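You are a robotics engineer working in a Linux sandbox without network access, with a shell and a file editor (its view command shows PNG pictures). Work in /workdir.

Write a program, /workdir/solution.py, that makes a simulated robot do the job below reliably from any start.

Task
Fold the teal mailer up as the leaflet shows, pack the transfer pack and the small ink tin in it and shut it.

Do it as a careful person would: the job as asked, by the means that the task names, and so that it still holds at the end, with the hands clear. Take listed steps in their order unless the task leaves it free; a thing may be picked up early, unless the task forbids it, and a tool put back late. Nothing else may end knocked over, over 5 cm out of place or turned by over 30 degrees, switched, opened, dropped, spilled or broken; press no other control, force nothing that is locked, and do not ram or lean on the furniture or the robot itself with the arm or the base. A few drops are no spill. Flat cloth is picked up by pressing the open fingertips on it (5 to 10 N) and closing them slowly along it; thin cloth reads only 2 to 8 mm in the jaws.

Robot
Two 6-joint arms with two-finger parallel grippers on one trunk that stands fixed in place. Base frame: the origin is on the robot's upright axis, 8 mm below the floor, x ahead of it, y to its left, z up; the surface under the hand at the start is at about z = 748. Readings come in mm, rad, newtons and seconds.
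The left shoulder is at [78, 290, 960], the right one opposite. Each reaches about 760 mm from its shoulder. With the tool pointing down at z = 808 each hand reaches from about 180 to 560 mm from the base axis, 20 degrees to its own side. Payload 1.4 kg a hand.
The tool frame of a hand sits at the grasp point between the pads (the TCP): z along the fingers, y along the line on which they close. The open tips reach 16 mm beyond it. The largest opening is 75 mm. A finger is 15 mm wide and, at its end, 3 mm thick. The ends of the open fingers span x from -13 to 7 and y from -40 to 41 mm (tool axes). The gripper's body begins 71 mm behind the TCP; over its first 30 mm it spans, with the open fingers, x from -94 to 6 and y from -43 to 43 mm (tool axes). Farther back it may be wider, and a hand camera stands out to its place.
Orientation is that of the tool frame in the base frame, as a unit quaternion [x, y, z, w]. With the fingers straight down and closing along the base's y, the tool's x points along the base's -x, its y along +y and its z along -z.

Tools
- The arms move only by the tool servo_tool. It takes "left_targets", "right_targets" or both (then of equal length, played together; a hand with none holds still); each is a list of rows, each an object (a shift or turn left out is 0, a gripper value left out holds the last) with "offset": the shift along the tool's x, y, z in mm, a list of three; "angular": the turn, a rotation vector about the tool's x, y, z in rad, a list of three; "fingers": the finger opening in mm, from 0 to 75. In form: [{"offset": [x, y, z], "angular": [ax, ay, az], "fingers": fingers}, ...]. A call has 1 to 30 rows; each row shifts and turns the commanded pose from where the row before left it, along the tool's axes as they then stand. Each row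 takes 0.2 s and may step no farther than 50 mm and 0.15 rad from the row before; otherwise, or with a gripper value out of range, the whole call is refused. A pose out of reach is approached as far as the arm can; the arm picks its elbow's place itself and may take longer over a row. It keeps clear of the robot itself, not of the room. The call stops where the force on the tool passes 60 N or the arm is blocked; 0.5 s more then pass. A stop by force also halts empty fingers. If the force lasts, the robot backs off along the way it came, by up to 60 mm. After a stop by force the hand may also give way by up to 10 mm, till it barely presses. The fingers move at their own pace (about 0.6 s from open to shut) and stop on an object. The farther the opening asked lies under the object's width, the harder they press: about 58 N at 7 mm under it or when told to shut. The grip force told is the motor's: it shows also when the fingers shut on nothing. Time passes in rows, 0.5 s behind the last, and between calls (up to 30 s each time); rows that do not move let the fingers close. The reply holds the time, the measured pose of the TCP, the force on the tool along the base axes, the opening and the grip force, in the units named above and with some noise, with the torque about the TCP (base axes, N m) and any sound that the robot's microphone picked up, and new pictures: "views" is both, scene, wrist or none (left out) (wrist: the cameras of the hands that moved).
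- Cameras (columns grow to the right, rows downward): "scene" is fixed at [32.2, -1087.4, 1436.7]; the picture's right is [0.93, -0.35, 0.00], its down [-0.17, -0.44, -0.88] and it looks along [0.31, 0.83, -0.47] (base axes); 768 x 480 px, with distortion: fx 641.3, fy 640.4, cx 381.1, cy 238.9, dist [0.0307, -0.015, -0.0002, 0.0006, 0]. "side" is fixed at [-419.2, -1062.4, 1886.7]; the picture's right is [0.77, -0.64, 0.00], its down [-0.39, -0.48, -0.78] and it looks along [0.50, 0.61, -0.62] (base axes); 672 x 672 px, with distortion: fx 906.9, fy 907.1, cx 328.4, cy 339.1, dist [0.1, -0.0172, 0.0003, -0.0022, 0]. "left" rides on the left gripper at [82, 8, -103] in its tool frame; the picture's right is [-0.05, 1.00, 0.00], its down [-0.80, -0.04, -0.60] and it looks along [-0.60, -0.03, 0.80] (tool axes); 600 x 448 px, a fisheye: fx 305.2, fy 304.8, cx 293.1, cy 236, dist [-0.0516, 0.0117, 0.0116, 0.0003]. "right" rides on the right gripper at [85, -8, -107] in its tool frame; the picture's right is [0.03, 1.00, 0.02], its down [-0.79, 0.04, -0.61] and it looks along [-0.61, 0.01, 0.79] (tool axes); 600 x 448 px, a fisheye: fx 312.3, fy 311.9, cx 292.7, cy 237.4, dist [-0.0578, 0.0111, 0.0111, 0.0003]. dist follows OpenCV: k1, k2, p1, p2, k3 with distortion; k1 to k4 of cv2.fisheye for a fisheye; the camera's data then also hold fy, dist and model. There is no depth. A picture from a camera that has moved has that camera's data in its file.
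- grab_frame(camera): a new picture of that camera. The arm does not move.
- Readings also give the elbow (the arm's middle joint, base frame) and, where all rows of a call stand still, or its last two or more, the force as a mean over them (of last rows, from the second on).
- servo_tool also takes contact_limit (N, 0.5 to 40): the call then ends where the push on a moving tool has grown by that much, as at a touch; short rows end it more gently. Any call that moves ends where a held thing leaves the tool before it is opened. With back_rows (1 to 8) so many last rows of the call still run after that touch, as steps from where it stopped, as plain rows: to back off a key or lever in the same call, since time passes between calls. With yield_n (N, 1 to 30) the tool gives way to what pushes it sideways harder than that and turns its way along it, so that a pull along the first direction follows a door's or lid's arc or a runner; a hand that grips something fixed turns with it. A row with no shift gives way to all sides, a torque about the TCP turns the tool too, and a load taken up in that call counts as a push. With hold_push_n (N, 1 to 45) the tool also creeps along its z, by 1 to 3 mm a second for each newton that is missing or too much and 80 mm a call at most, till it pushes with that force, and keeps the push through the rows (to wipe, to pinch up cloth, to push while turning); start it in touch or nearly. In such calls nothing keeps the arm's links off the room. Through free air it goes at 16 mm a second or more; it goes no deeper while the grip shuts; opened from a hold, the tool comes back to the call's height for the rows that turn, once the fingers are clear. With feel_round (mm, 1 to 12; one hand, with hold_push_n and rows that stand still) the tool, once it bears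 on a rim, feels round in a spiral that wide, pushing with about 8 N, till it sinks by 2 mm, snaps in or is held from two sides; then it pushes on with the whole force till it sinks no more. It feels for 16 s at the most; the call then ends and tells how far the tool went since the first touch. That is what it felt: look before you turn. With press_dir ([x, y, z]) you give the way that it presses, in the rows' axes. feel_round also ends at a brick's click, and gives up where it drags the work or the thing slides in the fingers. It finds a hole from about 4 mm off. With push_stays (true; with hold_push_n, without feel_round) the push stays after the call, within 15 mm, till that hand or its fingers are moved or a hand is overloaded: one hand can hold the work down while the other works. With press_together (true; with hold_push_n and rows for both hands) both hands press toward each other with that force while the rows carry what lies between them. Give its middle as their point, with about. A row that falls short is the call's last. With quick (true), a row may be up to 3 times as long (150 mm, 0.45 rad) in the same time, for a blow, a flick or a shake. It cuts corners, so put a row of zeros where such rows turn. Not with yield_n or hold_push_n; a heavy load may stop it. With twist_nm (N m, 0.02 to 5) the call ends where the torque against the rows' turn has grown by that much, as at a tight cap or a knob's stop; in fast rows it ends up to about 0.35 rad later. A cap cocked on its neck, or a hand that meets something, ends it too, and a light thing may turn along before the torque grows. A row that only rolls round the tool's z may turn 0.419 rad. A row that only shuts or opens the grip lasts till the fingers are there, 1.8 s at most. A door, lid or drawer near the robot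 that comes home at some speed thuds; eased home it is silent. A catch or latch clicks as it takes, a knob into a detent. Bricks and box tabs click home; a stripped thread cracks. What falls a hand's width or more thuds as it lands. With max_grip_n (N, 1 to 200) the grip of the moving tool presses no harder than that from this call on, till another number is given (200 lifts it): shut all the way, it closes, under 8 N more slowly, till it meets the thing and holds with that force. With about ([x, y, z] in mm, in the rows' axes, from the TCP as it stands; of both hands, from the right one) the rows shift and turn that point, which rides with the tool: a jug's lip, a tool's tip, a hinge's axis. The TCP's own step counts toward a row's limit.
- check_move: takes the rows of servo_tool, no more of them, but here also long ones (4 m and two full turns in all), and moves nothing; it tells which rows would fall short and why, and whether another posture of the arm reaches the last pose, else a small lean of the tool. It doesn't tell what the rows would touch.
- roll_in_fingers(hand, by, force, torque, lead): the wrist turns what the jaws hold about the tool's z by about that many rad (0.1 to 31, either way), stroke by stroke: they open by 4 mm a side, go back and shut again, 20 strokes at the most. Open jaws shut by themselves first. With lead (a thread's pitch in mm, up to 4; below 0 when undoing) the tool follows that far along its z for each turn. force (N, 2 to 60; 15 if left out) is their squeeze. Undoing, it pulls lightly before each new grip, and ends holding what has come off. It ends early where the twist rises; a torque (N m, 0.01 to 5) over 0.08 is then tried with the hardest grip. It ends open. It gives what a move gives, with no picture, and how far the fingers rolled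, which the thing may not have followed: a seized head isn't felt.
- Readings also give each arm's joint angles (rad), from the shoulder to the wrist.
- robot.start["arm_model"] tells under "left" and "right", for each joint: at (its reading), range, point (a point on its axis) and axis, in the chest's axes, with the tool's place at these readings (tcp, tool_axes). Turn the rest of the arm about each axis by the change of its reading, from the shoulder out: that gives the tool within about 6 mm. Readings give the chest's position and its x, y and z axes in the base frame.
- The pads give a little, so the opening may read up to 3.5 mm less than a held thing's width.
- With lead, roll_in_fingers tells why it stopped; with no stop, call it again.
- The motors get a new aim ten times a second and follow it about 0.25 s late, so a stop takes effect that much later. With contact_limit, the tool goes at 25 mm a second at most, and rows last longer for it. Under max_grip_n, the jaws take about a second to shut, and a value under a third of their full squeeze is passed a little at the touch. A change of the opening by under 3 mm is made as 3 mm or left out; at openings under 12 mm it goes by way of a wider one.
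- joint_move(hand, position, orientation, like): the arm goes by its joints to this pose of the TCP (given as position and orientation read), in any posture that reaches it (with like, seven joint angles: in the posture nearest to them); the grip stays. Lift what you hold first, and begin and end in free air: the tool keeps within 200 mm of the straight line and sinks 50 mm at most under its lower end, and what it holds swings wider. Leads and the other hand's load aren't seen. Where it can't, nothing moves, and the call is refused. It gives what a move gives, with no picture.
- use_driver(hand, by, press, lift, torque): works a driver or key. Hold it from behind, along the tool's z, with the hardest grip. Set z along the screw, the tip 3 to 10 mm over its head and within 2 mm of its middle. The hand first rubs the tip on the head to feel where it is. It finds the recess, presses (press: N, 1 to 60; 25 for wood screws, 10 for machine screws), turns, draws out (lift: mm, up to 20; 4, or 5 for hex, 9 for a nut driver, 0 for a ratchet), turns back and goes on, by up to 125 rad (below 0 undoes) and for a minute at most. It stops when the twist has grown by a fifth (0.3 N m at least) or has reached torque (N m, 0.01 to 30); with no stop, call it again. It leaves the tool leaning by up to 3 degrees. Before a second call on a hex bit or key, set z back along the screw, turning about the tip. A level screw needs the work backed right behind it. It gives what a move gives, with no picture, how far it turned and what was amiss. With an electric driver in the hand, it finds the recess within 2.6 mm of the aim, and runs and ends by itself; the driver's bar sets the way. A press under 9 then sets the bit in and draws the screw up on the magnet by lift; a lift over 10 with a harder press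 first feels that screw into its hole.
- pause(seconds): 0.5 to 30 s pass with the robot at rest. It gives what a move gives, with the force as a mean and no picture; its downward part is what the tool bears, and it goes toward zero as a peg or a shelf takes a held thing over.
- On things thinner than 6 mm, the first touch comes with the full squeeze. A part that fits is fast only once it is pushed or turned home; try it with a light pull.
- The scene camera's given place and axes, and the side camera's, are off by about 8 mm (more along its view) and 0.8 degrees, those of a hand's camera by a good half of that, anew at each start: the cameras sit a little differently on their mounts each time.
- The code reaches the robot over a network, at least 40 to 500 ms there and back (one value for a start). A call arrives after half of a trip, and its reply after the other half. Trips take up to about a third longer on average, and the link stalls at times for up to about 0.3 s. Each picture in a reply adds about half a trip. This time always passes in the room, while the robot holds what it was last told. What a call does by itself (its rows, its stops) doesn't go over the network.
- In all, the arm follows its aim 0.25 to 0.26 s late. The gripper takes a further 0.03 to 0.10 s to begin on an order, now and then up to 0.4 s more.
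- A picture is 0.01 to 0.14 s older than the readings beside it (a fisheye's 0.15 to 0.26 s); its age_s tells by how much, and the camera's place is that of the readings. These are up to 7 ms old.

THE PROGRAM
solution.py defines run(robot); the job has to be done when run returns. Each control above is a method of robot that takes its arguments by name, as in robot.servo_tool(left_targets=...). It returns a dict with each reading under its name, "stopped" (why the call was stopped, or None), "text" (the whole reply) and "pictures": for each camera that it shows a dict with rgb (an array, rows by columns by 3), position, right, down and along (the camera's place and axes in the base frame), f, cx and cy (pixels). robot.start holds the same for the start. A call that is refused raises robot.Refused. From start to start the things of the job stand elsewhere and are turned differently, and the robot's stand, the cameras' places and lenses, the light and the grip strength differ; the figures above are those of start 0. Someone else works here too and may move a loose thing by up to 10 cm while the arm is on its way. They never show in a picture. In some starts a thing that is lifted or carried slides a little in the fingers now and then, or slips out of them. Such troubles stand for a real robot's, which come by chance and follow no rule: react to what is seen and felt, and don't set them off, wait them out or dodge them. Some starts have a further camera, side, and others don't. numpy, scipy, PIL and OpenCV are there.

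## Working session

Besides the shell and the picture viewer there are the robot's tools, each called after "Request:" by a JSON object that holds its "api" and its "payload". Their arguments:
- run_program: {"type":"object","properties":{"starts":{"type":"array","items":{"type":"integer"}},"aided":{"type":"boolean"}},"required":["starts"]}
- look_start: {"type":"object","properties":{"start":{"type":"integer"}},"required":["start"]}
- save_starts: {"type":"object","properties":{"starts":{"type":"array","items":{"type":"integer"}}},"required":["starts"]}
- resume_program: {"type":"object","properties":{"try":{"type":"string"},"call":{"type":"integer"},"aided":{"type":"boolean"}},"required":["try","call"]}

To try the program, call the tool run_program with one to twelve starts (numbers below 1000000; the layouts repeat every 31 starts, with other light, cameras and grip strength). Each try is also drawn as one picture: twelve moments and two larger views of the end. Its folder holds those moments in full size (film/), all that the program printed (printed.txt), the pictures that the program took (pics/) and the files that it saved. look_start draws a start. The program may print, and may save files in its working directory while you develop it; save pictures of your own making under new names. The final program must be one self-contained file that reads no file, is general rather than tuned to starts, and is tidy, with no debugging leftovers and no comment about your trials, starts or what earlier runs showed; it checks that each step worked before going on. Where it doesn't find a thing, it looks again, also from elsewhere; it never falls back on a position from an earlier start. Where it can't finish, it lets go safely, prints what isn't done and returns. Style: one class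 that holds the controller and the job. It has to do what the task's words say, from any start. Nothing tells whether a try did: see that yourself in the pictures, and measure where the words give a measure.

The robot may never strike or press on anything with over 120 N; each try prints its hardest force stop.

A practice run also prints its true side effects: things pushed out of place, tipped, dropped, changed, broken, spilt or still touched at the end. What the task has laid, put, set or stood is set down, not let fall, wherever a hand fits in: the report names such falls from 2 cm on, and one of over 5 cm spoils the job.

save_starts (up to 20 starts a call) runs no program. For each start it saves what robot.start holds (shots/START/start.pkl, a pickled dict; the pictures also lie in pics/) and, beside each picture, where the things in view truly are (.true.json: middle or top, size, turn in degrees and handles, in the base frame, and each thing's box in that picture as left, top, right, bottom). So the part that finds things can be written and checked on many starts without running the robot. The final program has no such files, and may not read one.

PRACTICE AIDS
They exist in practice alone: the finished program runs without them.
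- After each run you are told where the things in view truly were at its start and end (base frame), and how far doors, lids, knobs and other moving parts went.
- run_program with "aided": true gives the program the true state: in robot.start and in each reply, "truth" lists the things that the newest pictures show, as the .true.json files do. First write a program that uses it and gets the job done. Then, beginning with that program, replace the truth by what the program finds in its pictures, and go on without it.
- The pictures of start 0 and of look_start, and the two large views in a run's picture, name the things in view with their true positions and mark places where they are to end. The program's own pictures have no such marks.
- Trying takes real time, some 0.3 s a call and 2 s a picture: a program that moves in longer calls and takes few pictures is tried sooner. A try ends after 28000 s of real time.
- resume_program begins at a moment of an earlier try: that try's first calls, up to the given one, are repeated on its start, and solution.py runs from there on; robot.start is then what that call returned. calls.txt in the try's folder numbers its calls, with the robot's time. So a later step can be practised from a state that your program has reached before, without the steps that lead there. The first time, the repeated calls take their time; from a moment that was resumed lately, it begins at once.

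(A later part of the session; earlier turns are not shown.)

Request:
{"api": "run_program", "payload": {"starts": [6,10,13,14], "aided": true}}

```text
start 6: the program ran to its end; ended at 428 s after 272 calls; force stops 0; side effects: order box is still touched; picture: runs/127_start6/film.png
truly, at the start (base frame, mm): teal mailer middle [461.0, -16.0, 740.0], turned -38.0 degrees; transfer pack middle [304.0, 322.0, 748.0], turned 168.0 degrees; teal mailer inside top [464.0, -13.0, 741.0], turned -38.0 degrees; small ink tin middle [484.0, -335.0, 747.0], turned -18.0 degrees; teal mailer left inner wall middle [301.0, 110.0, 740.0], turned to 0.0 degrees (shut 90.0, open 0.0); teal mailer left wall top middle [328.0, 89.0, 740.0], turned to 0.0 degrees (shut 90.0, open 0.0); teal mailer left outer wall middle [355.0, 68.0, 740.0], turned to 0.0 degrees (shut 90.0, open 0.0); teal mailer left back ear middle [418.0, 135.0, 740.0], turned to 0.0 degrees (shut 90.0, open 0.0); teal mailer left front ear middle [304.0, -9.0, 740.0], turned to -0.0 degrees (shut 90.0, open 0.0); teal mailer left lid wing middle [486.0, 201.0, 740.0], turned to 0.0 degrees (shut 90.0, open 0.0); teal mailer back wall middle [519.0, 57.0, 740.0], turned to -0.0 degrees (shut 90.0, open 0.0); teal mailer front wall middle [404.0, -89.0, 740.0], turned to 0.0 degrees (shut 90.0, open 0.0); teal mailer lid middle [576.0, 129.0, 740.0], turned to -0.0 degrees (shut 90.0, open 0.0); teal mailer tuck flap middle [630.0, 197.0, 740.0], turned to -0.0 degrees (shut 90.0, open 0.0)
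truly, at the end (base frame, mm): teal mailer middle [410.0, -25.0, 740.0], turned -88.0 degrees; transfer pack middle [310.0, 344.0, 748.0], turned -169.0 degrees; teal mailer inside top [414.0, -25.0, 741.0], turned -88.0 degrees; small ink tin middle [484.0, -335.0, 747.0], turned -18.0 degrees; teal mailer left front ear middle [329.0, 98.0, 767.0], turned to -17.1 degrees (shut 90.0, open 0.0); teal mailer left outer wall middle [406.0, 110.0, 740.0], turned to 0.1 degrees (shut 90.0, open 0.0); teal mailer right outer wall middle [414.0, -160.0, 740.0], turned to 0.1 degrees (shut 90.0, open 0.0); teal mailer left wall top middle [405.0, 144.0, 740.0], turned to 0.0 degrees (shut 90.0, open 0.0); teal mailer back wall middle [503.0, -23.0, 740.0], turned to 0.0 degrees (shut 90.0, open 0.0); teal mailer right back ear middle [506.0, -150.0, 740.0], turned to 0.1 degrees (shut 90.0, open 0.0); teal mailer left inner wall middle [404.0, 179.0, 740.0], turned to -0.0 degrees (shut 90.0, open 0.0); teal mailer right wall top middle [415.0, -195.0, 740.0], turned to 0.2 degrees (shut 90.0, open 0.0); teal mailer front wall middle [340.0, -28.0, 770.0], turned to 73.5 degrees (shut 90.0, open 0.0); teal mailer right front ear middle [341.0, -155.0, 768.0], turned to -6.1 degrees (shut 90.0, open 0.0); teal mailer right inner wall middle [416.0, -230.0, 740.0], turned to 0.0 degrees (shut 90.0, open 0.0); teal mailer left back ear middle [498.0, 105.0, 740.0], turned to 0.1 degrees (shut 90.0, open 0.0)
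truly, parts that move: teal mailer left inner wall turns from 90 (shut) to 0 (open) degrees: 0 at the start, 0 to 0 on the way, -0 at the end; teal mailer left wall top turns from 90 (shut) to 0 (open) degrees: 0 at the start, 0 to 0 on the way, 0 at the end; teal mailer left outer wall turns from 90 (shut) to 0 (open) degrees: 0 at the start, 0 to 0.1 on the way, 0.1 at the end; teal mailer left back ear turns from 90 (shut) to 0 (open) degrees: 0 at the start, 0 to 0.3 on the way, 0.1 at the end; teal mailer left front ear turns from 90 (shut) to 0 (open) degrees: -0 at the start, -38.8 to -0 on the way, -17.1 at the end; teal mailer left lid wing turns from 90 (shut) to 0 (open) degrees: 0 at the start, 0 to 172 on the way, 93.5 at the end; teal mailer back wall turns from 90 (shut) to 0 (open) degrees: -0 at the start, -0 to -0 on the way, 0 at the end; teal mailer front wall turns from 90 (shut) to 0 (open) degrees: 0 at the start, 0 to 149.6 on the way, 73.5 at the end
Trying again: the front wall's ear wasn't caught.
Trying again: the front wall's ear wasn't caught.
SystemError('too many troubles') RuntimeError("the fingers didn't catch the card") [('run', 12), ('run', 1941), ('work', 1934), ('_attempt', 129), ('attempt', 1923), ('_recover', 133)]

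start 10: the program ran to its end; ended at 1293 s after 648 calls; force stops 0; side effects: none; picture: runs/127_start10/film.png
truly, at the start (base frame, mm): teal mailer middle [499.0, 16.0, 746.0], turned 21.0 degrees; transfer pack middle [363.0, 369.0, 753.0], turned 120.0 degrees; teal mailer inside top [498.0, 20.0, 748.0], turned 21.0 degrees; small ink tin middle [436.0, -328.0, 754.0], turned -145.0 degrees; teal mailer left inner wall middle [309.0, -57.0, 746.0], turned to 0.0 degrees (shut 90.0, open 0.0); teal mailer left wall top middle [341.0, -45.0, 746.0], turned to 0.0 degrees (shut 90.0, open 0.0); teal mailer left outer wall middle [373.0, -32.0, 746.0], turned to 0.0 degrees (shut 90.0, open 0.0); teal mailer left front ear middle [413.0, -115.0, 746.0], turned to -0.0 degrees (shut 90.0, open 0.0); teal mailer left back ear middle [347.0, 56.0, 746.0], turned to 0.0 degrees (shut 90.0, open 0.0); teal mailer front wall middle [532.0, -71.0, 746.0], turned to 0.0 degrees (shut 90.0, open 0.0); teal mailer left lid wing middle [325.0, 148.0, 746.0], turned to 0.0 degrees (shut 90.0, open 0.0); teal mailer back wall middle [466.0, 103.0, 746.0], turned to -0.0 degrees (shut 90.0, open 0.0); teal mailer tuck flap middle [402.0, 270.0, 746.0], turned to -0.0 degrees (shut 90.0, open 0.0); teal mailer lid middle [433.0, 188.0, 746.0], turned to -0.0 degrees (shut 90.0, open 0.0); teal mailer right front ear middle [651.0, -24.0, 746.0], turned to -0.0 degrees (shut 90.0, open 0.0); teal mailer right outer wall middle [625.0, 64.0, 746.0], turned to 0.0 degrees (shut 90.0, open 0.0)
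truly, at the end (base frame, mm): teal mailer middle [419.0, -70.0, 746.0], turned -89.0 degrees; transfer pack middle [417.0, -60.0, 756.0], turned 84.0 degrees; teal mailer inside top [423.0, -70.0, 748.0], turned -89.0 degrees; small ink tin middle [414.0, -135.0, 757.0], turned -51.0 degrees; teal mailer right wall top middle [420.0, -170.0, 809.0], turned to 94.5 degrees (shut 90.0, open 0.0); teal mailer right lid wing middle [417.0, -162.0, 793.0], turned to 89.8 degrees (shut 90.0, open 0.0); teal mailer right front ear middle [385.0, -170.0, 777.0], turned to 89.5 degrees (shut 90.0, open 0.0); teal mailer right outer wall middle [420.0, -173.0, 778.0], turned to 89.6 degrees (shut 90.0, open 0.0); teal mailer right inner wall middle [420.0, -166.0, 778.0], turned to 84.8 degrees (shut 90.0, open 0.0); teal mailer right back ear middle [453.0, -169.0, 776.0], turned to 89.6 degrees (shut 90.0, open 0.0); teal mailer tuck flap middle [360.0, -70.0, 796.0], turned to 96.4 degrees (shut 90.0, open 0.0); teal mailer lid middle [420.0, -70.0, 817.0], turned to 82.2 degrees (shut 90.0, open 0.0); teal mailer front wall middle [357.0, -70.0, 778.0], turned to 89.4 degrees (shut 90.0, open 0.0); teal mailer left wall top middle [418.0, 31.0, 810.0], turned to 87.2 degrees (shut 90.0, open 0.0); teal mailer left front ear middle [384.0, 30.0, 777.0], turned to 89.5 degrees (shut 90.0, open 0.0); teal mailer left lid wing middle [415.0, 23.0, 793.0], turned to 89.1 degrees (shut 90.0, open 0.0)
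truly, parts that move: teal mailer left inner wall turns from 90 (shut) to 0 (open) degrees: 0 at the start, -0.1 to 112.4 on the way, 92.1 at the end; teal mailer left wall top turns from 90 (shut) to 0 (open) degrees: 0 at the start, 0 to 97.9 on the way, 87.2 at the end; teal mailer left outer wall turns from 90 (shut) to 0 (open) degrees: 0 at the start, -0.1 to 90.4 on the way, 89.6 at the end; teal mailer left front ear turns from 90 (shut) to 0 (open) degrees: -0 at the start, -78.9 to 161.3 on the way, 89.5 at the end; teal mailer left back ear turns from 90 (shut) to 0 (open) degrees: 0 at the start, 0 to 172 on the way, 89.6 at the end; teal mailer front wall turns from 90 (shut) to 0 (open) degrees: 0 at the start, 0 to 161.8 on the way, 89.4 at the end; teal mailer left lid wing turns from 90 (shut) to 0 (open) degrees: 0 at the start, 0 to 172 on the way, 89.1 at the end; teal mailer back wall turns from 90 (shut) to 0 (open) degrees: -0 at the start, -0 to 92.2 on the way, 90.8 at the end
Trying again: the mailer isn't where it was.
Trying again: the mailer isn't where it was.
Giving up: it didn't work to shut the lid. Not done: shut the lid.

start 13: the program ran to its end; ended at 1141 s after 564 calls; force stops 0; side effects: none; picture: runs/127_start13/film.png
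truly, at the start (base frame, mm): teal mailer middle [373.0, -79.0, 739.0], turned -34.0 degrees; transfer pack middle [305.0, 381.0, 746.0], turned 100.0 degrees; teal mailer inside top [375.0, -75.0, 741.0], turned -34.0 degrees; small ink tin middle [504.0, -355.0, 747.0], turned 101.0 degrees; teal mailer front wall middle [321.0, -156.0, 739.0], turned to 0.0 degrees (shut 90.0, open 0.0); teal mailer left front ear middle [216.0, -85.0, 739.0], turned to -0.0 degrees (shut 90.0, open 0.0); teal mailer left outer wall middle [260.0, -4.0, 739.0], turned to 0.0 degrees (shut 90.0, open 0.0); teal mailer right front ear middle [428.0, -226.0, 739.0], turned to -0.0 degrees (shut 90.0, open 0.0); teal mailer left wall top middle [231.0, 15.0, 739.0], turned to 0.0 degrees (shut 90.0, open 0.0); teal mailer right outer wall middle [485.0, -153.0, 739.0], turned to 0.0 degrees (shut 90.0, open 0.0); teal mailer back wall middle [424.0, -1.0, 739.0], turned to -0.0 degrees (shut 90.0, open 0.0); teal mailer left inner wall middle [202.0, 34.0, 739.0], turned to 0.0 degrees (shut 90.0, open 0.0); teal mailer right wall top middle [514.0, -173.0, 739.0], turned to 0.0 degrees (shut 90.0, open 0.0); teal mailer left back ear middle [317.0, 68.0, 739.0], turned to 0.0 degrees (shut 90.0, open 0.0); teal mailer right back ear middle [529.0, -73.0, 739.0], turned to 0.0 degrees (shut 90.0, open 0.0); teal mailer right inner wall middle [543.0, -192.0, 739.0], turned to 0.0 degrees (shut 90.0, open 0.0)
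truly, at the end (base frame, mm): teal mailer middle [446.0, 8.0, 739.0], turned -90.0 degrees; transfer pack middle [442.0, 37.0, 749.0], turned -91.0 degrees; teal mailer inside top [450.0, 8.0, 741.0], turned -90.0 degrees; small ink tin middle [444.0, -50.0, 750.0], turned -161.0 degrees; teal mailer left wall top middle [447.0, 108.0, 803.0], turned to 88.2 degrees (shut 90.0, open 0.0); teal mailer right wall top middle [446.0, -92.0, 802.0], turned to 89.5 degrees (shut 90.0, open 0.0); teal mailer left front ear middle [413.0, 108.0, 770.0], turned to 89.5 degrees (shut 90.0, open 0.0); teal mailer left outer wall middle [447.0, 112.0, 771.0], turned to 89.6 degrees (shut 90.0, open 0.0); teal mailer left lid wing middle [447.0, 98.0, 777.0], turned to 94.0 degrees (shut 90.0, open 0.0); teal mailer left inner wall middle [447.0, 104.0, 772.0], turned to 91.1 degrees (shut 90.0, open 0.0); teal mailer right front ear middle [412.0, -92.0, 770.0], turned to 89.5 degrees (shut 90.0, open 0.0); teal mailer right outer wall middle [446.0, -96.0, 771.0], turned to 89.6 degrees (shut 90.0, open 0.0); teal mailer right lid wing middle [446.0, -81.0, 777.0], turned to 96.2 degrees (shut 90.0, open 0.0); teal mailer right inner wall middle [446.0, -88.0, 771.0], turned to 89.8 degrees (shut 90.0, open 0.0); teal mailer left back ear middle [480.0, 108.0, 769.0], turned to 89.6 degrees (shut 90.0, open 0.0); teal mailer right back ear middle [479.0, -92.0, 769.0], turned to 89.6 degrees (shut 90.0, open 0.0)
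truly, parts that move: teal mailer front wall turns from 90 (shut) to 0 (open) degrees: 0 at the start, 0 to 159.7 on the way, 89.3 at the end; teal mailer left front ear turns from 90 (shut) to 0 (open) degrees: -0 at the start, -73.1 to 161.7 on the way, 89.5 at the end; teal mailer left outer wall turns from 90 (shut) to 0 (open) degrees: 0 at the start, 0 to 90.4 on the way, 89.6 at the end; teal mailer right front ear turns from 90 (shut) to 0 (open) degrees: -0 at the start, -73.1 to 161.1 on the way, 89.5 at the end; teal mailer left wall top turns from 90 (shut) to 0 (open) degrees: 0 at the start, 0 to 98.4 on the way, 88.2 at the end; teal mailer right outer wall turns from 90 (shut) to 0 (open) degrees: 0 at the start, 0 to 90.4 on the way, 89.6 at the end; teal mailer back wall turns from 90 (shut) to 0 (open) degrees: -0 at the start, -0.1 to 91.2 on the way, 91 at the end; teal mailer left inner wall turns from 90 (shut) to 0 (open) degrees: 0 at the start, 0 to 112.7 on the way, 91.1 at the end
The mailer is folded, packed and shut.

start 14: the program ran to its end; ended at 1075 s after 591 calls; force stops 0; side effects: none; picture: runs/127_start14/film.png
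truly, at the start (base frame, mm): teal mailer middle [460.0, -176.0, 739.0], turned 0.0 degrees; transfer pack middle [537.0, 193.0, 747.0], turned -53.0 degrees; teal mailer inside top [460.0, -172.0, 740.0], turned 0.0 degrees; small ink tin middle [385.0, -577.0, 746.0], turned 101.0 degrees; teal mailer left front ear middle [333.0, -268.0, 739.0], turned to -0.0 degrees (shut 90.0, open 0.0); teal mailer front wall middle [460.0, -269.0, 739.0], turned to 0.0 degrees (shut 90.0, open 0.0); teal mailer left outer wall middle [325.0, -176.0, 739.0], turned to -0.0 degrees (shut 90.0, open 0.0); teal mailer left wall top middle [290.0, -176.0, 739.0], turned to 0.0 degrees (shut 90.0, open 0.0); teal mailer left inner wall middle [256.0, -176.0, 739.0], turned to 0.0 degrees (shut 90.0, open 0.0); teal mailer right front ear middle [588.0, -268.0, 739.0], turned to -0.0 degrees (shut 90.0, open 0.0); teal mailer left back ear middle [333.0, -85.0, 739.0], turned to 0.0 degrees (shut 90.0, open 0.0); teal mailer back wall middle [460.0, -83.0, 739.0], turned to -0.0 degrees (shut 90.0, open 0.0); teal mailer right outer wall middle [595.0, -177.0, 739.0], turned to 0.0 degrees (shut 90.0, open 0.0); teal mailer tuck flap middle [460.0, 96.0, 739.0], turned to -0.0 degrees (shut 90.0, open 0.0); teal mailer right wall top middle [630.0, -177.0, 739.0], turned to 0.0 degrees (shut 90.0, open 0.0); teal mailer right inner wall middle [664.0, -177.0, 739.0], turned to 0.0 degrees (shut 90.0, open 0.0)
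truly, at the end (base frame, mm): teal mailer middle [428.0, -25.0, 739.0], turned -103.0 degrees; transfer pack middle [430.0, 6.0, 750.0], turned -103.0 degrees; small ink tin middle [411.0, -81.0, 749.0], turned -141.0 degrees; teal mailer right wall top middle [406.0, -123.0, 802.0], turned to 87.4 degrees (shut 90.0, open 0.0); teal mailer right front ear middle [373.0, -115.0, 769.0], turned to 89.5 degrees (shut 90.0, open 0.0); teal mailer right outer wall middle [406.0, -126.0, 770.0], turned to 89.6 degrees (shut 90.0, open 0.0); teal mailer right lid wing middle [409.0, -114.0, 776.0], turned to 92.9 degrees (shut 90.0, open 0.0); teal mailer right inner wall middle [407.0, -119.0, 771.0], turned to 92.0 degrees (shut 90.0, open 0.0); teal mailer left wall top middle [450.0, 73.0, 802.0], turned to 87.8 degrees (shut 90.0, open 0.0); teal mailer left front ear middle [416.0, 80.0, 769.0], turned to 89.5 degrees (shut 90.0, open 0.0); teal mailer left outer wall middle [451.0, 76.0, 770.0], turned to 89.6 degrees (shut 90.0, open 0.0); teal mailer lid middle [429.0, -25.0, 799.0], turned to 91.5 degrees (shut 90.0, open 0.0); teal mailer left lid wing middle [449.0, 65.0, 776.0], turned to 89.1 degrees (shut 90.0, open 0.0); teal mailer left inner wall middle [449.0, 69.0, 771.0], turned to 91.5 degrees (shut 90.0, open 0.0); teal mailer front wall middle [368.0, -11.0, 770.0], turned to 89.3 degrees (shut 90.0, open 0.0); teal mailer tuck flap middle [371.0, -12.0, 769.0], turned to 88.1 degrees (shut 90.0, open 0.0)
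truly, parts that move: teal mailer left front ear turns from 90 (shut) to 0 (open) degrees: -0 at the start, -78.9 to 161.9 on the way, 89.5 at the end; teal mailer front wall turns from 90 (shut) to 0 (open) degrees: 0 at the start, 0 to 162 on the way, 89.3 at the end; teal mailer left outer wall turns from 90 (shut) to 0 (open) degrees: -0 at the start, -0.1 to 90.4 on the way, 89.6 at the end; teal mailer left wall top turns from 90 (shut) to 0 (open) degrees: 0 at the start, -0.1 to 98.7 on the way, 87.8 at the end; teal mailer left inner wall turns from 90 (shut) to 0 (open) degrees: 0 at the start, 0 to 113.8 on the way, 91.5 at the end; teal mailer right front ear turns from 90 (shut) to 0 (open) degrees: -0 at the start, -82.7 to 161.2 on the way, 89.5 at the end; teal mailer left back ear turns from 90 (shut) to 0 (open) degrees: 0 at the start, 0 to 172 on the way, 89.6 at the end; teal mailer back wall turns from 90 (shut) to 0 (open) degrees: -0 at the start, -0 to 92.2 on the way, 90.7 at the end
The mailer is folded, packed and shut.
```

```bash
cd /workdir && ./S 4; cat runs/127_start6/log.txt; tail -42 runs/127_start10/log.txt
```

```text
## 127_start10 set_aside =[493 30]22 slide8>[438 26]-3 =[431 30]-0 slide16>[400 0]-90 =[405 0]-88 (flat ok) >fold_side R @LOST 348 B=91 lid=-37 Lo=13 Lw=82 Rbe=90 Rw=57 | box[33 -23] yaw-9 ERR Lo-13 Lw+15 Rbe+5 Rw+39 0.38 TROUBLE 348 the mailer isn't where it was ['fold_side:1717', 'look_at_side:1141', 'look:1135', '_measure:105', 'measure:1149'] f@358 B=46 Lbe=74 Lo=0 Lw=76 | box[-2 8] ERR F+30 Lbe+21 Lw-9 Ro+46 Rt+28 0.70 f@362 | box[1 11] >bring_back @372 B=43 F=74 | box[1 8] >fold_side R @392 B=91 Lbe=87 Rw=76 ERR Lbe-9 lift_side @409 Rw=95 ERR Lbe-8 click, click tabs@24 roll_side @427 F=88 Rfe=90 Rt=79 Ri=100 ERR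 Lbe-7 press_side @435 Ro=90 Rt=87 Ri=93 ERR Lbe-5 >bring_back @451 Rw=88 >fold_side L @460 | box[0 4] lift_side @477 Lw=96 | box[-2 4] ERR Lw-13 click, click tabs@19 roll_side @493 Lfe=90 Lo=90 Lt=80 Li=99 press_side @501 Lt=88 Li=91 ERR Lt-12 >bring_back @517 Lw=88 >pack pack >put_in pack filled 6624 [-30 -1 10] [316 29 8] >pack tin >put_in tin filled 8960 [-30 -1 10] [55 -0 11] >shut L @LOST 578 lid=5 tuck=63 Rt=95 Ri=84 | box[-10 6] yaw-2 ERR Rt-5 Ri+5 0.41 TROUBLE 578 the mailer isn't where it was ['shut:1820', 'tuck_in:1795', '_measure:105', 'measure:1149'] f@588 | box[1 5] ERR tuck+47 Rt-5 Ri+5 f@592 ERR Rt-5 Ri+5 >shut L @598 | box[-19 7] yaw-2 ERR lid+8 tuck-43 Rt-5 Ri+5 0.67 KEY stopped in row 8 (L) L the tool >shut L >shut L >shut L >shut L
Giving up: it didn't work to shut the lid. Not done: shut the lid. 
## 127_start13 slide18>[400 0]-90 =[397 1]-90 >calibrate >L wing >L wing >R wing @139 Lw=95 >R wing >lift_front R lift_front 192 Rfe=32 ERR Rfe+8 @199 F=23 ERR Rfe-9 >raise_front R @204 ERR Rfe-9 @214 F=48 @223 Rfe=-0 @239 F=90 Lfe=-37 Rfe=-37 >turn_ear L @244 Rw=96 @253 Lfe=7 >turn_ear L @258 | box[4 0] @267 Lfe=86 >turn_ear R @281 Rfe=7 >turn_ear R @295 Rfe=86 | box[1 4] >L back ear @300 | box[1 4] @318 Lbe=96 | box[1 4] >R back ear @323 ERR F-6 @341 Rbe=95 | box[3 4] ERR F-8 >fold_side R @361 B=86 lid=-37 Lbe=88 Rbe=89 ERR F-8 Lbe+6 Rbe+7 lift_side @379 B=90 ERR F-7 click, click tabs@19 roll_side @395 Rfe=90 Rt=84 Ri=96 press_side @403 Ro=90 Rt=89 @409 Ri=90 >fold_side L @418 Rw=88 | box[1 4] lift_side @435 | box[1 5] click, click tabs@19 roll_side @451 Lfe=90 Lo=90 Lt=83 Li=96 | box[4 2] press_side @459 Lt=88 Li=91 | box[5 1] ERR Lt-7 >pack pack >put_in pack filled 6928 [-29 -1 10] [359 44 8] >pack tin >put_in tin filled 9632 [-29 -1 10] [55 2 11] >shut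 L @527 lid=3 tuck=64 | box[4 2] KEY stopped in row 6 (R) L the tool @540 tuck=60 ERR tuck-6 >shut L KEY stopped in row 9 (R) L the tool @547 lid=48 Rw=96 ERR Rw-7 @559 ERR Rw-7
The mailer is folded, packed and shut. 
## 127_start14 set_aside =[462 -177]-0 slide16>[400 0]-90 =[302 37]-44 set_aside =[303 37]-44 slide16>[400 0]-90 =[393 6]-92 >calibrate @140 Lbe=8 ERR Lbe-8 >L wing @145 ERR Lbe-8 @163 ERR Lbe-8 >R wing @168 Lw=95 ERR Lbe-8 @186 ERR Lbe-8 >lift_front R @191 ERR Lbe-8 lift_front 198 Rfe=21 ERR Lbe-8 @203 ERR F+12 Lbe-8 Lfe-8 Rfe-12 >lift_front R @208 ERR F+9 Lbe-8 Lfe-6 Rfe-12 lift_front 215 Rfe=32 ERR F+6 Lbe-8 @222 F=23 ERR Lbe-8 >raise_front R @227 ERR Lbe-8 @237 F=42 ERR Lbe-8 @246 F=45 Rfe=0 ERR Lbe-8 @263 F=90 Lfe=-41 Rfe=-35 ERR Lbe-8 >turn_ear L @268 Rw=93 @277 Lfe=7 ERR Lbe-8 >turn_ear L @291 Lfe=86 ERR Lbe-8 >turn_ear R @296 ERR Lbe-8 @305 Rfe=6 ERR Lbe-8 >turn_ear R @310 ERR Lbe-8 @319 Rfe=86 ERR Lbe-8 >L back ear @324 | box[-2 5] ERR Lbe-8 @342 Lbe=94 >R back ear @365 Rbe=93 >fold_side R @385 B=92 lid=-42 Lbe=88 Lw=84 Rbe=90 ERR Lw+5 lift_side click, click tabs@30 roll_side @424 B=87 Rfe=90 Rt=79 Ri=100 ERR Rt+10 press_side @432 Ro=90 Rt=87 Ri=92 @438 Lbe=79 | box[-1 5] >bring_back @448 | box[-3 5] >fold_side L @457 | box[0 5] lift_side @474 Lbe=90 Lw=87 | box[-1 4] ERR Rw+5 click, click tabs@19 roll_side @490 Lfe=90 Lo=90 Lt=82 Li=97 | box[2 4] ERR Lt+7 press_side @498 Lt=88 Li=92 ERR Lt-14 >pack pack >put_in pack filled 7552 [-30 -4 11] [579 -18 7] >pack tin >put_in tin filled 10128 [-30 -4 11] [53 -2 10] >shut L @565 B=90 lid=6 tuck=62 Rw=89 | box[-6 2] 0.76 KEY stopped in row 8 (R) L the tool @578 Rw=93 | box[2 4] >shut L
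The mailer is folded, packed and shut. 
## 127_start6 set_aside =[452 -7]-37 slide18>[400 0]-90 =[396 -3]-90 >calibrate >L wing >R wing @134 Lw=95 >lift_front R lift_front 164 ERR Rfe+25 TROUBLE 165 the front wall's ear wasn't caught ['lift_front:1528'] f@175 f@179 >lift_front R lift_front 191 ERR Rfe+24 TROUBLE 192 the front wall's ear wasn't caught ['lift_front:1528'] f@202 f@206 ERR F+10 Lfe-8 Rfe-6 >lift_front R @211 ERR F+9 Lfe-5 Rfe-6 lift_front 218 Rfe=32 ERR F+7 @225 F=22 >raise_front R @240 F=48 @249 Rfe=-0 @265 F=84 Lfe=-17 Rfe=-6 ERR F+33 Lfe-15 0.72 >turn_ear L @270 Rw=93 | box[-4 -8] ERR F+33 Lfe-18 Rw-6 0.63 TROUBLE 272 the fingers didn't catch the card ['turn_ear:1585', 'pinch:1423']
SystemError('too many troubles') RuntimeError("the fingers didn't catch the card") [('run', 12), ('run', 1941), ('work', 1934), ('_attempt', 129), ('attempt', 1923), ('_recover', 133)] 
set_aside
=[452  -7]-37
slide18>[400   0]-90
=[396  -3]-90
>> calibrate
attempt 106  | box[0 0] yaw0   
>> crease left wing
hold 111  | box[2 0] yaw0   
attempt 129  | box[1 1] yaw-1   
>> crease right wing
hold 134 Lw=95 | box[1 1] yaw-1   
attempt 152  | box[1 2] yaw-1   
>> lift_front right
hold 157  | box[2 2] yaw-1   
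lift_front 164  | box[0 1] yaw-1  ERR Rfe+25 
TROUBLE 165 the front wall's ear wasn't caught ['lift_front:1528']
find_mailer 175  | box[1 2] yaw-0   
find_mailer 179  | box[1 1] yaw0   
>> lift_front right
hold 184  | box[1 1] yaw-0   
lift_front 191  | box[0 1] yaw-0  ERR Rfe+24 
TROUBLE 192 the front wall's ear wasn't caught ['lift_front:1528']
find_mailer 202  | box[1 3] yaw-1   
find_mailer 206  | box[1 2] yaw-1  ERR F+10 Lfe-8 Rfe-6 
>> lift_front right
hold 211  | box[0 2] yaw-1  ERR F+9 Lfe-5 Rfe-6 
lift_front 218 Rfe=32 | box[1 2] yaw-1  ERR F+7 
attempt 225 F=22 | box[2 2] yaw-0   
>> raise_front right
hold 230  | box[2 3] yaw-0   
raise_front 240 F=48 | box[1 3] yaw-0   
raise_front 249 Rfe=-0 | box[1 3] yaw-0   
attempt 265 F=84 Lfe=-17 Rfe=-6 | box[ 1 -1] yaw0  ERR F+33 Lfe-15 0.72
>> turn_ear left
hold 270 Rw=93 | box[-4 -8] yaw-0  ERR F+33 Lfe-18 Rw-6 0.63
TROUBLE 272 the fingers didn't catch the card ['turn_ear:1585', 'pinch:1423']
>> bring_back
attempt 451 Rw=88 | box[0 3] yaw-1   
>> fold_side left
fold_side 460  | box[0 4] yaw-1   
lift_side
fold_side 477 Lw=96 | box[-2  4] yaw-0  ERR Lw-13 
   KEY heard click, click
tabs@19
roll_side
fold_side 493 Lfe=90 Lo=90 Lt=80 Li=99 | box[2 3] yaw-0   
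press_side
fold_side 501 Lt=88 Li=91 | box[3 1] yaw-1  ERR Lt-12 
attempt 507  | box[1 1] yaw-0   
>> bring_back
attempt 517 Lw=88 | box[2 2] yaw-0   
>> pack transfer pack
>> put_in transfer pack
attempt 536  | box[1 1] yaw0   
filled 6624 [-30.  -1.  10.] [316.  29.   8.]
attempt 540  | box[1 1] yaw0   
>> pack small ink tin
>> put_in small ink tin
attempt 559  | box[0 1] yaw0   
filled 8960 [-30.  -1.  10.] [55. -0. 11.]
attempt 563  | box[0 1] yaw0   
>> shut left
tuck_in LOST 578 lid=5 tuck=63 Rt=95 Ri=84 | box[-10   6] yaw-2  ERR Rt-5 Ri+5 0.41
TROUBLE 578 the mailer isn't where it was ['shut:1820', 'tuck_in:1795', '_measure:105', 'measure:1149']
find_mailer 588  | box[1 5] yaw-0  ERR tuck+47 Rt-5 Ri+5 
find_mailer 592  | box[0 3] yaw-0  ERR Rt-5 Ri+5 
>> shut left
tuck_in 598  | box[-19   7] yaw-2  ERR lid+8 tuck-43 Rt-5 Ri+5 0.67
   KEY stopped in row 8 (left hand) the held thing left the tool; the commanded pose is now the measured one
attempt 611  | box[1 1] yaw-1   
>> shut left
attempt 619  | box[1 1] yaw0   
>> shut left
attempt 627  | box[1 1] yaw-0   
>> shut left
attempt 635  | box[1 1] yaw-0   
>> shut left
attempt 643  | box[1 1] yaw0   
```

View /workdir/runs/127_start6/film.png

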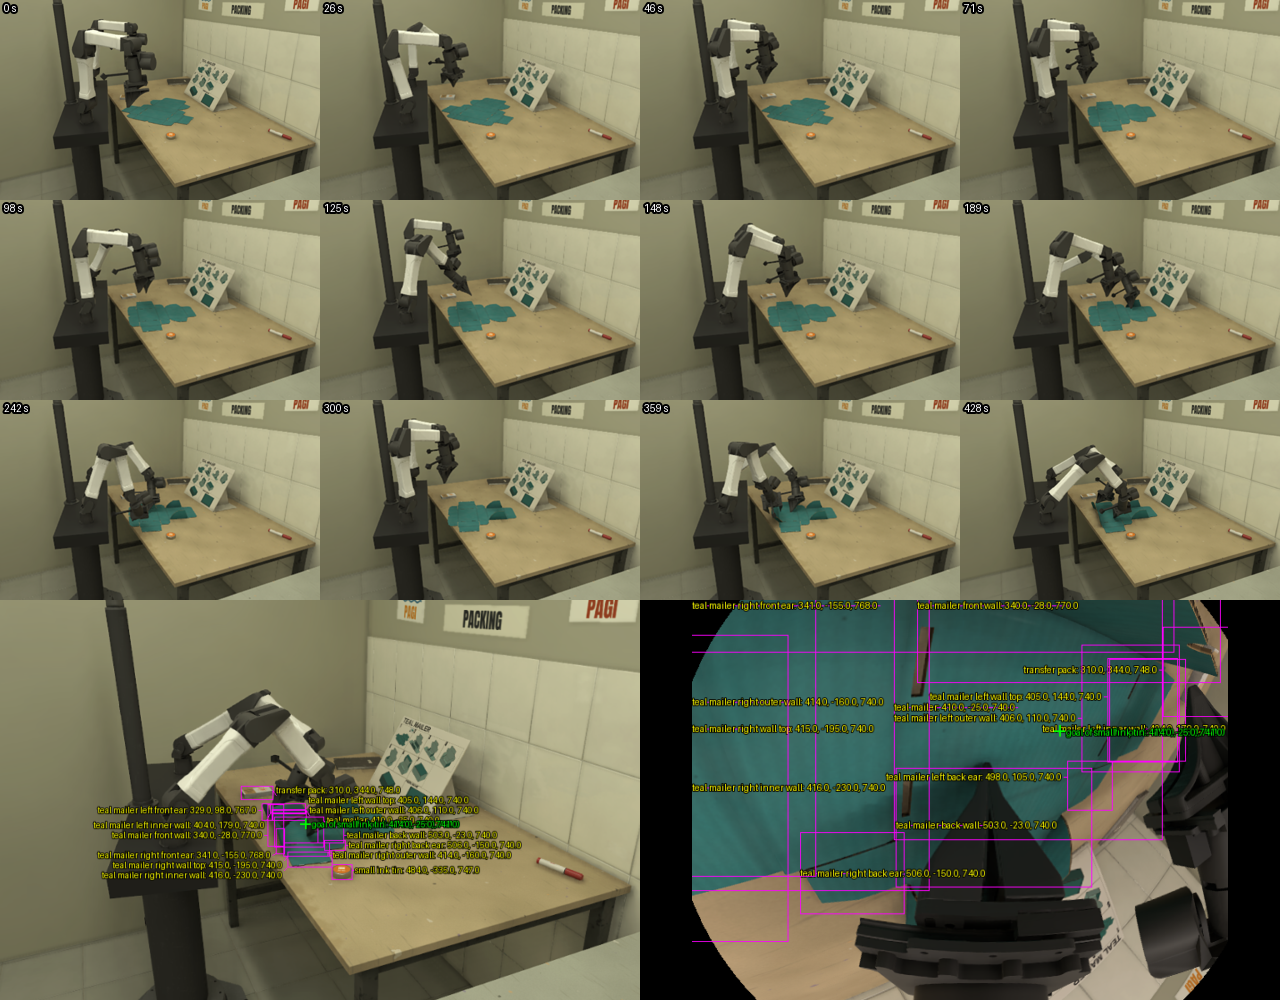

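```bash
cd /workdir && cat src/p21_tracking.py src/p4_seeing.py; cat dev/t7.py
```

```text
# ------------------------------------------------------------------ following the mailer as it is folded

def fold_choices():
    """For each part of the mailer: its creases, and the sets of angles at which it may be found."""
    rolled = np.array([(0, 0, 0), (26, 0, 0), (44, 14, 0), (48, 36, 14), (50, 50, 52), (70, 60, 80), (90, 72, 90), (90, 88, 92)])
    rolling = np.concatenate([np.linspace(a, b, 6, endpoint=False) for a, b in zip(rolled, rolled[1:])]
                             + [rolled[-1:], np.mgrid[20:53:4, 0:41:10, 1:2].reshape(3, -1).T, np.mgrid[46:55:4, 28:45:8, 60:73:6].reshape(3, -1).T])
    backs = np.r_[np.mgrid[0:1, 0:91:6, -60:31:6].reshape(3, -1).T, np.mgrid[6:13:6, 24:55:6, -48:1:6].reshape(3, -1).T]
    choices = {"back": (["floor", "back", "lid"], backs), "front": (["front"], np.c_[0:120:3]),
               "lid": (["lid", "tuck"], np.mgrid[-58:91:4, -30:121:10].reshape(2, -1).T)}
    for side in HANDS:
        choices[f"{side} wall"] = ([f"{side} {part}" for part in ("outer", "top", "inner")], rolling)
        for flap, least in (("front ear", -66), ("back ear", 0), ("wing", 0)):
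            choices[f"{side} {flap}"] = ([f"{side} {flap}"], np.c_[least:115:3])
    return choices


FOLD_CHOICES = fold_choices()
PANEL_RIMS = [np.c_[np.linspace(o, np.roll(o, -1, 0), 4, endpoint=False, axis=1).reshape(-1, 2), np.zeros(4 * len(o))]
              for _, _, _, o in PANELS.values()]


def cover(views, floor, angles):
    """How well the model's silhouette covers the teal in the pictures, and nothing else."""
    rims = [apply(t, rim) for t, rim in zip(panel_poses(floor, angles).values(), PANEL_RIMS)]
    total = 0.0
    for view in views:
        evidence = view["evidence"][::2, ::2]
        mask = np.zeros(evidence.shape, np.uint8)
        for corners in np.split((project(view, np.concatenate(rims)) * 8).astype(np.int32), np.cumsum([len(r) for r in rims[:-1]])):
            cv2.fillPoly(mask, [corners], 1, shift=4)
        total += evidence[mask > 0].sum() / 12
    return total


def search_floor(views, floor, angles):
    """The rough place of a mailer that has been pushed."""
    def climb(place):
        best = cover(views, place, angles)
        for step in (40, 40, 40, 20, 20, 20, 10, 10, 10, 5, 5):
            for x, y, yaw in step * np.r_[np.eye(3), -np.eye(3)] * (1, 1, 0.4):
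                other = place @ flat_pose(x, y, 0, yaw)
                score = cover(views, other, angles)
                if score > best:
                    best, place = score, other
        return best, place

    return max((climb(floor @ flat_pose(0, 0, 0, yaw)) for yaw in (0, -40, 40)), key=lambda found: found[0])[1]


def search_fold(views, floor, angles, part, doubt):
    """The angles of one part that suit the pictures best; those expected, unless the pictures outweigh the doubt."""
    creases, choices = FOLD_CHOICES[part]
    numbers = np.flatnonzero(np.isin(EDGE_PANEL, [list(PANELS).index(name) for name in creases]))

    def edges(bent):
        total = 0.0
        for view in views:
            _, _, uv, normal, kind = outline_in(view, panel_poses(floor, bent), numbers)
            total += (np.isfinite(find_edges(view, uv, normal, kind, 2)) - np.where(kind == SHADE_STEP, 0.3, 0.45)).sum()
        return total

    expected = [angles[name] for name in creases]
    options = [{**angles, **dict(zip(creases, choice))} for choice in [expected, *choices]]
    surprise = doubt * np.r_[0, 2 + 0.03 * np.abs(choices - expected).max(1)]
    scores = np.array([cover(views, floor, bent) for bent in options]) - surprise
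    likely = [k for k in np.argsort(-scores)[:50] if scores[k] > scores.max() - 18]
    return options[max(likely, key=lambda k: scores[k] + edges(options[k]))]


def track(views, floor, angles, parts, locked):
    """Finds the mailer's place and folds in pictures, from where it should be.

    The named parts may be at any angle; the locked creases don't move.
    """
    def fitted(place, bent, reaches=(8, 5, 3, 2, 2)):
        loose = {name: 2.5 for name, angle in bent.items() if abs(angle) > 4 and name not in locked}
        return fit_mailer(views, place, bent, (6, 6, 1e-3, 3), loose, reaches=reaches)

    def searched(place, bent):
        fit = fitted(place, bent, (12, 7, 4, 2))
        place = fit["floor"] if fit["share"] > 0.45 else place
        for part in free:
            if part in parts:
                bent = search_fold(views, place, bent, part, 1)
        fit = fitted(place, bent)
        amiss = [part for part in free if part not in parts and len(views) > 1
                 and any(fit["hits"][name] < 0.5 * fit["due"][name] - 2 for name in FOLD_CHOICES[part][0])]
        for part in amiss:
            bent = search_fold(views, place, bent, part, 4)
        return fitted(place, bent) if amiss else fit

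    free = [part for part, (creases, _) in FOLD_CHOICES.items() if locked.isdisjoint(creases)]
    best = searched(floor, angles)
    for _ in range(2):
        if best["share"] < 0.75:
            floor = search_floor(views, floor, angles)
            other = searched(floor, angles)
            best, angles = max(best, other, key=lambda fit: fit["count"] * fit["share"]), other["angles"]
    return best

    # ---------------------------------------------------------- seeing

    def camera(self, hand, q, errors):
        return true_tip(self.chain[hand], errors, q) @ self.mount[hand] @ twist(errors[16:])

    def view(self, name):
        """A new picture of a resting hand's camera, with the arms masked out. In free air, the arm's droop is learnt too."""
        picture = self.robot.grab_frame(camera=name)["pictures"][name]
        if not self.goal[name].push.any():
            self.droop[name] += 0.2 * np.clip(self.aimed[name] - self.joints(name), -0.015, 0.015)
        hulls, balls = [], []
        for hand in HANDS:
            q, errors = self.joints(hand), self.errors[hand]
            hulls += [apply(self.tip(hand), finger_hull(side, self.width(hand))) for side in (-1, 1)]
            arm = arm_balls(self.chain[hand], q + joint_error(self.chain[hand], errors, q))
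            arm[:, :3] = apply(twist(errors[10:16]), arm[:, :3])
            balls += list(arm[:-3] if hand == name else arm)
        view = make_view(picture, self.gains[name], self.camera(name, self.joints(name), self.errors[name]), hulls, balls)
        return {**view, "hand": name, "joints": self.joints(name)}

    def settle(self):
        self.reply = self.robot.pause(seconds=0.5)

    def sight(self, hand, anew=False):
        """Measures a hand's camera against the flat blank, and learns the arm's errors from it."""
        view = self.view(hand)
        self.views.append(view)
        known = sum(s[0] == hand for s in self.sightings)
        seen = sight_blank(view, self.floor, known < 4 or anew) if known else None
        if seen is None:
            guess, score = search_blank(view, self.floor[2, 3] if self.placements else TABLE_Z)
            seen = sight_blank(view, guess, True) if score > 0.35 else None
        if seen is None:
            return False
        found = view["pose"] @ inv(seen[0])
        if not self.placements or anew or (known and apart(found, self.floor) > (12 if known >= 4 else 40)):
            self.placements.append([*found[:2, 3], yaw_of(found)])
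        self.sightings.append((hand, len(self.placements) - 1, self.joints(hand), *seen))
        self.adjust()
        return True

    def adjust(self):
        """Fits both arms' errors, the table's height and the blank's places to all sightings."""
        count = len(self.placements)
        mean = np.r_[ERROR_MEAN, ERROR_MEAN, TABLE_Z, np.ravel(self.placements)]
        spread = np.r_[ERROR_SPREAD, ERROR_SPREAD, TABLE_Z_SPREAD, [300, 300, 90] * count]
        x = np.r_[self.errors["left"], self.errors["right"], mean[44:]]

        def miss(own, hand, q, camera, weight):
            e = inv(flat_pose(own[23], own[24], own[22], own[25]) @ camera) @ self.camera(hand, q, own[:22])
            return weight @ np.r_[rotvec(e), e[:3, 3]]

        for _ in range(2):
            r, j = np.zeros((len(self.sightings), 6)), np.zeros((len(self.sightings), 6, len(x)))
            for n, (hand, place, *seen) in enumerate(self.sightings):
                own = np.r_[22 * HANDS.index(hand) + np.arange(22), 44, 45 + 3 * place + np.arange(3)]
                r[n] = miss(x[own], hand, *seen)
                j[n][:, own] = np.array([miss(x[own] + d, hand, *seen) - r[n] for d in np.diag(spread[own] * 1e-4)]).T / 1e-4
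            trust = np.ones(len(r))
            for _ in range(4):
                information = np.einsum("n,nia,nib->ab", trust, j, j) + np.eye(len(x))
                step = -np.linalg.solve(information, np.einsum("n,nia,ni->a", trust, j, r) + (x - mean) / spread)
                trust = 1 / (1 + ((r + j @ step) ** 2).sum(1) / 30)
            x = x + step * spread
        self.errors = {"left": x[:22], "right": x[22:44]}
        for hand in HANDS:
            self.goal[hand] = self.goal[hand]._replace(pose=true_tip(self.chain[hand], self.errors[hand], self.aimed[hand]))
        self.placements = x[45:].reshape(-1, 3).tolist()
        self.floor = flat_pose(x[-3], x[-2], x[44], x[-1])

    def look_out(self, left, right, roll=0):
        self.move({hand: [self.lookout(hand, turn, roll)] for hand, turn in zip(HANDS, (left, right))})
        self.settle()

    def survey(self):
        """Looks over the table: finds the blank, the pack and the tin, the table's edge and what else stands there."""
        for hand in HANDS:
            self.jump(hand, self.lookout(hand, 45))
        for count, lookout in enumerate(LOOKOUTS):
            if count < 4 or min(sum(s[0] == hand for s in self.sightings) for hand in HANDS) < 2:
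                with suppress(*self.failures):
                    self.look_out(*lookout)
                for hand in HANDS:
                    self.sight(hand)
        if not self.sightings:
            raise RuntimeError("the flat mailer wasn't found")
        views = [{**view, "pose": self.camera(view["hand"], view["joints"], self.errors[view["hand"]])} for view in self.views]
        self.spot(views)
        self.ground, self.room = chart_table(views, self.floor, self.things.values())
        self.target = self.work_place()

    def find_blank(self):
        """Measures the blank again after it may have moved."""
        for turns in ((40, 40), (10, 10), (65, 0), (0, 65)):
            self.look_out(*turns)
            first = self.sight("left", True)
            if self.sight("right", not first) or first:
                return self.spot(self.views[-2:])
        raise RuntimeError("the flat mailer was lost from sight")

    def search(self, name):
        for lookout in LOOKOUTS:
            self.look_out(*lookout)
            self.spot([self.view(hand) for hand in HANDS])
            if name in self.things:
                return
        raise RuntimeError(f"the {name} wasn't found")

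    def overview(self, hand):
        return self.stance(hand, (150, -20, 175), aim(-65, 12, -60))

    def look(self, *hands, at=(), earlier=()):
        """Measures the mailer from above with one hand's camera, or with both after letting go of it."""
        if not hands:
            self.let_go()
        self.move({hand: [self.overview(hand)] for hand in hands or HANDS}, 45, slack=60)
        self.measure(hands or HANDS, at, earlier)

    def look_at_side(self, hand):
        """Measures a side wall with the camera on its side, from straight above it and from outside."""
        self.go(hand, self.stance(hand, (112, 10, 170), aim(-105, 12, -80)), step=45, slack=60)
        self.settle()
        self.look(hand, at=[f"{hand} wall"], earlier=[self.view(hand)])

    def measure(self, hands, parts, earlier=()):
        """Finds the mailer's place and folds from where the hands are, searching for the named parts."""
        self.settle()
        self.views = [*earlier, *map(self.view, hands)]
        fit = track(self.views, self.floor, self.angles, parts, self.locked)
        if fit["share"] < 0.6 or fit["count"] < 30:
            raise RuntimeError("the mailer isn't where it was")
        self.floor, self.angles = fit["floor"], fit["angles"]

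    def calibrate(self):
        """Shows each hand's camera the flat blank from postures like those of the work."""
        postures = [((150, -40, 120), (-90, 40, 0)), ((130, 90, 140), (-70, 55, -30)), ((70, 40, 200), (-60, 30, -70)),
                    ((60, 20, 150), (-10, 45, -90)), ((70, -10, 110), (25, 10, -60)), ((40, 0, 130), (-10, 25, 0)),
                    ((-10, -40, 130), (-130, 20, 0)), ((80, -70, 110), (-90, 0, 0))]
        for hand in HANDS:
            self.park(OTHER[hand])
            for point, tool in postures:
                self.go(hand, self.stance(hand, point, aim(*tool)), slack=40)
                self.settle()
                self.sight(hand)
import sys; sys.path.insert(0,'/workdir/dev')
from lab import *
# usage: run 'call,call' part...
V=[v for v in load_views(sys.argv[1]) if v['file'].split()[1][:3] in sys.argv[2].split(',')]
fit=track(V,V[0]['floor'],V[0]['angles'],sys.argv[3:],set())
print(fit['count'],round(fit['share'],2),{SH[k]:(round(V[0]['angles'][k]),round(fit['angles'][k]),int(fit['hits'][k]),int(fit['due'][k])) for k in NAMES},(inv(V[0]['floor'])@fit['floor'])[:2,3])
montage([draw_fit(v,fit['floor'],fit['angles'],c) for v,c in zip(V,fit['cameras'])],len(V))
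```

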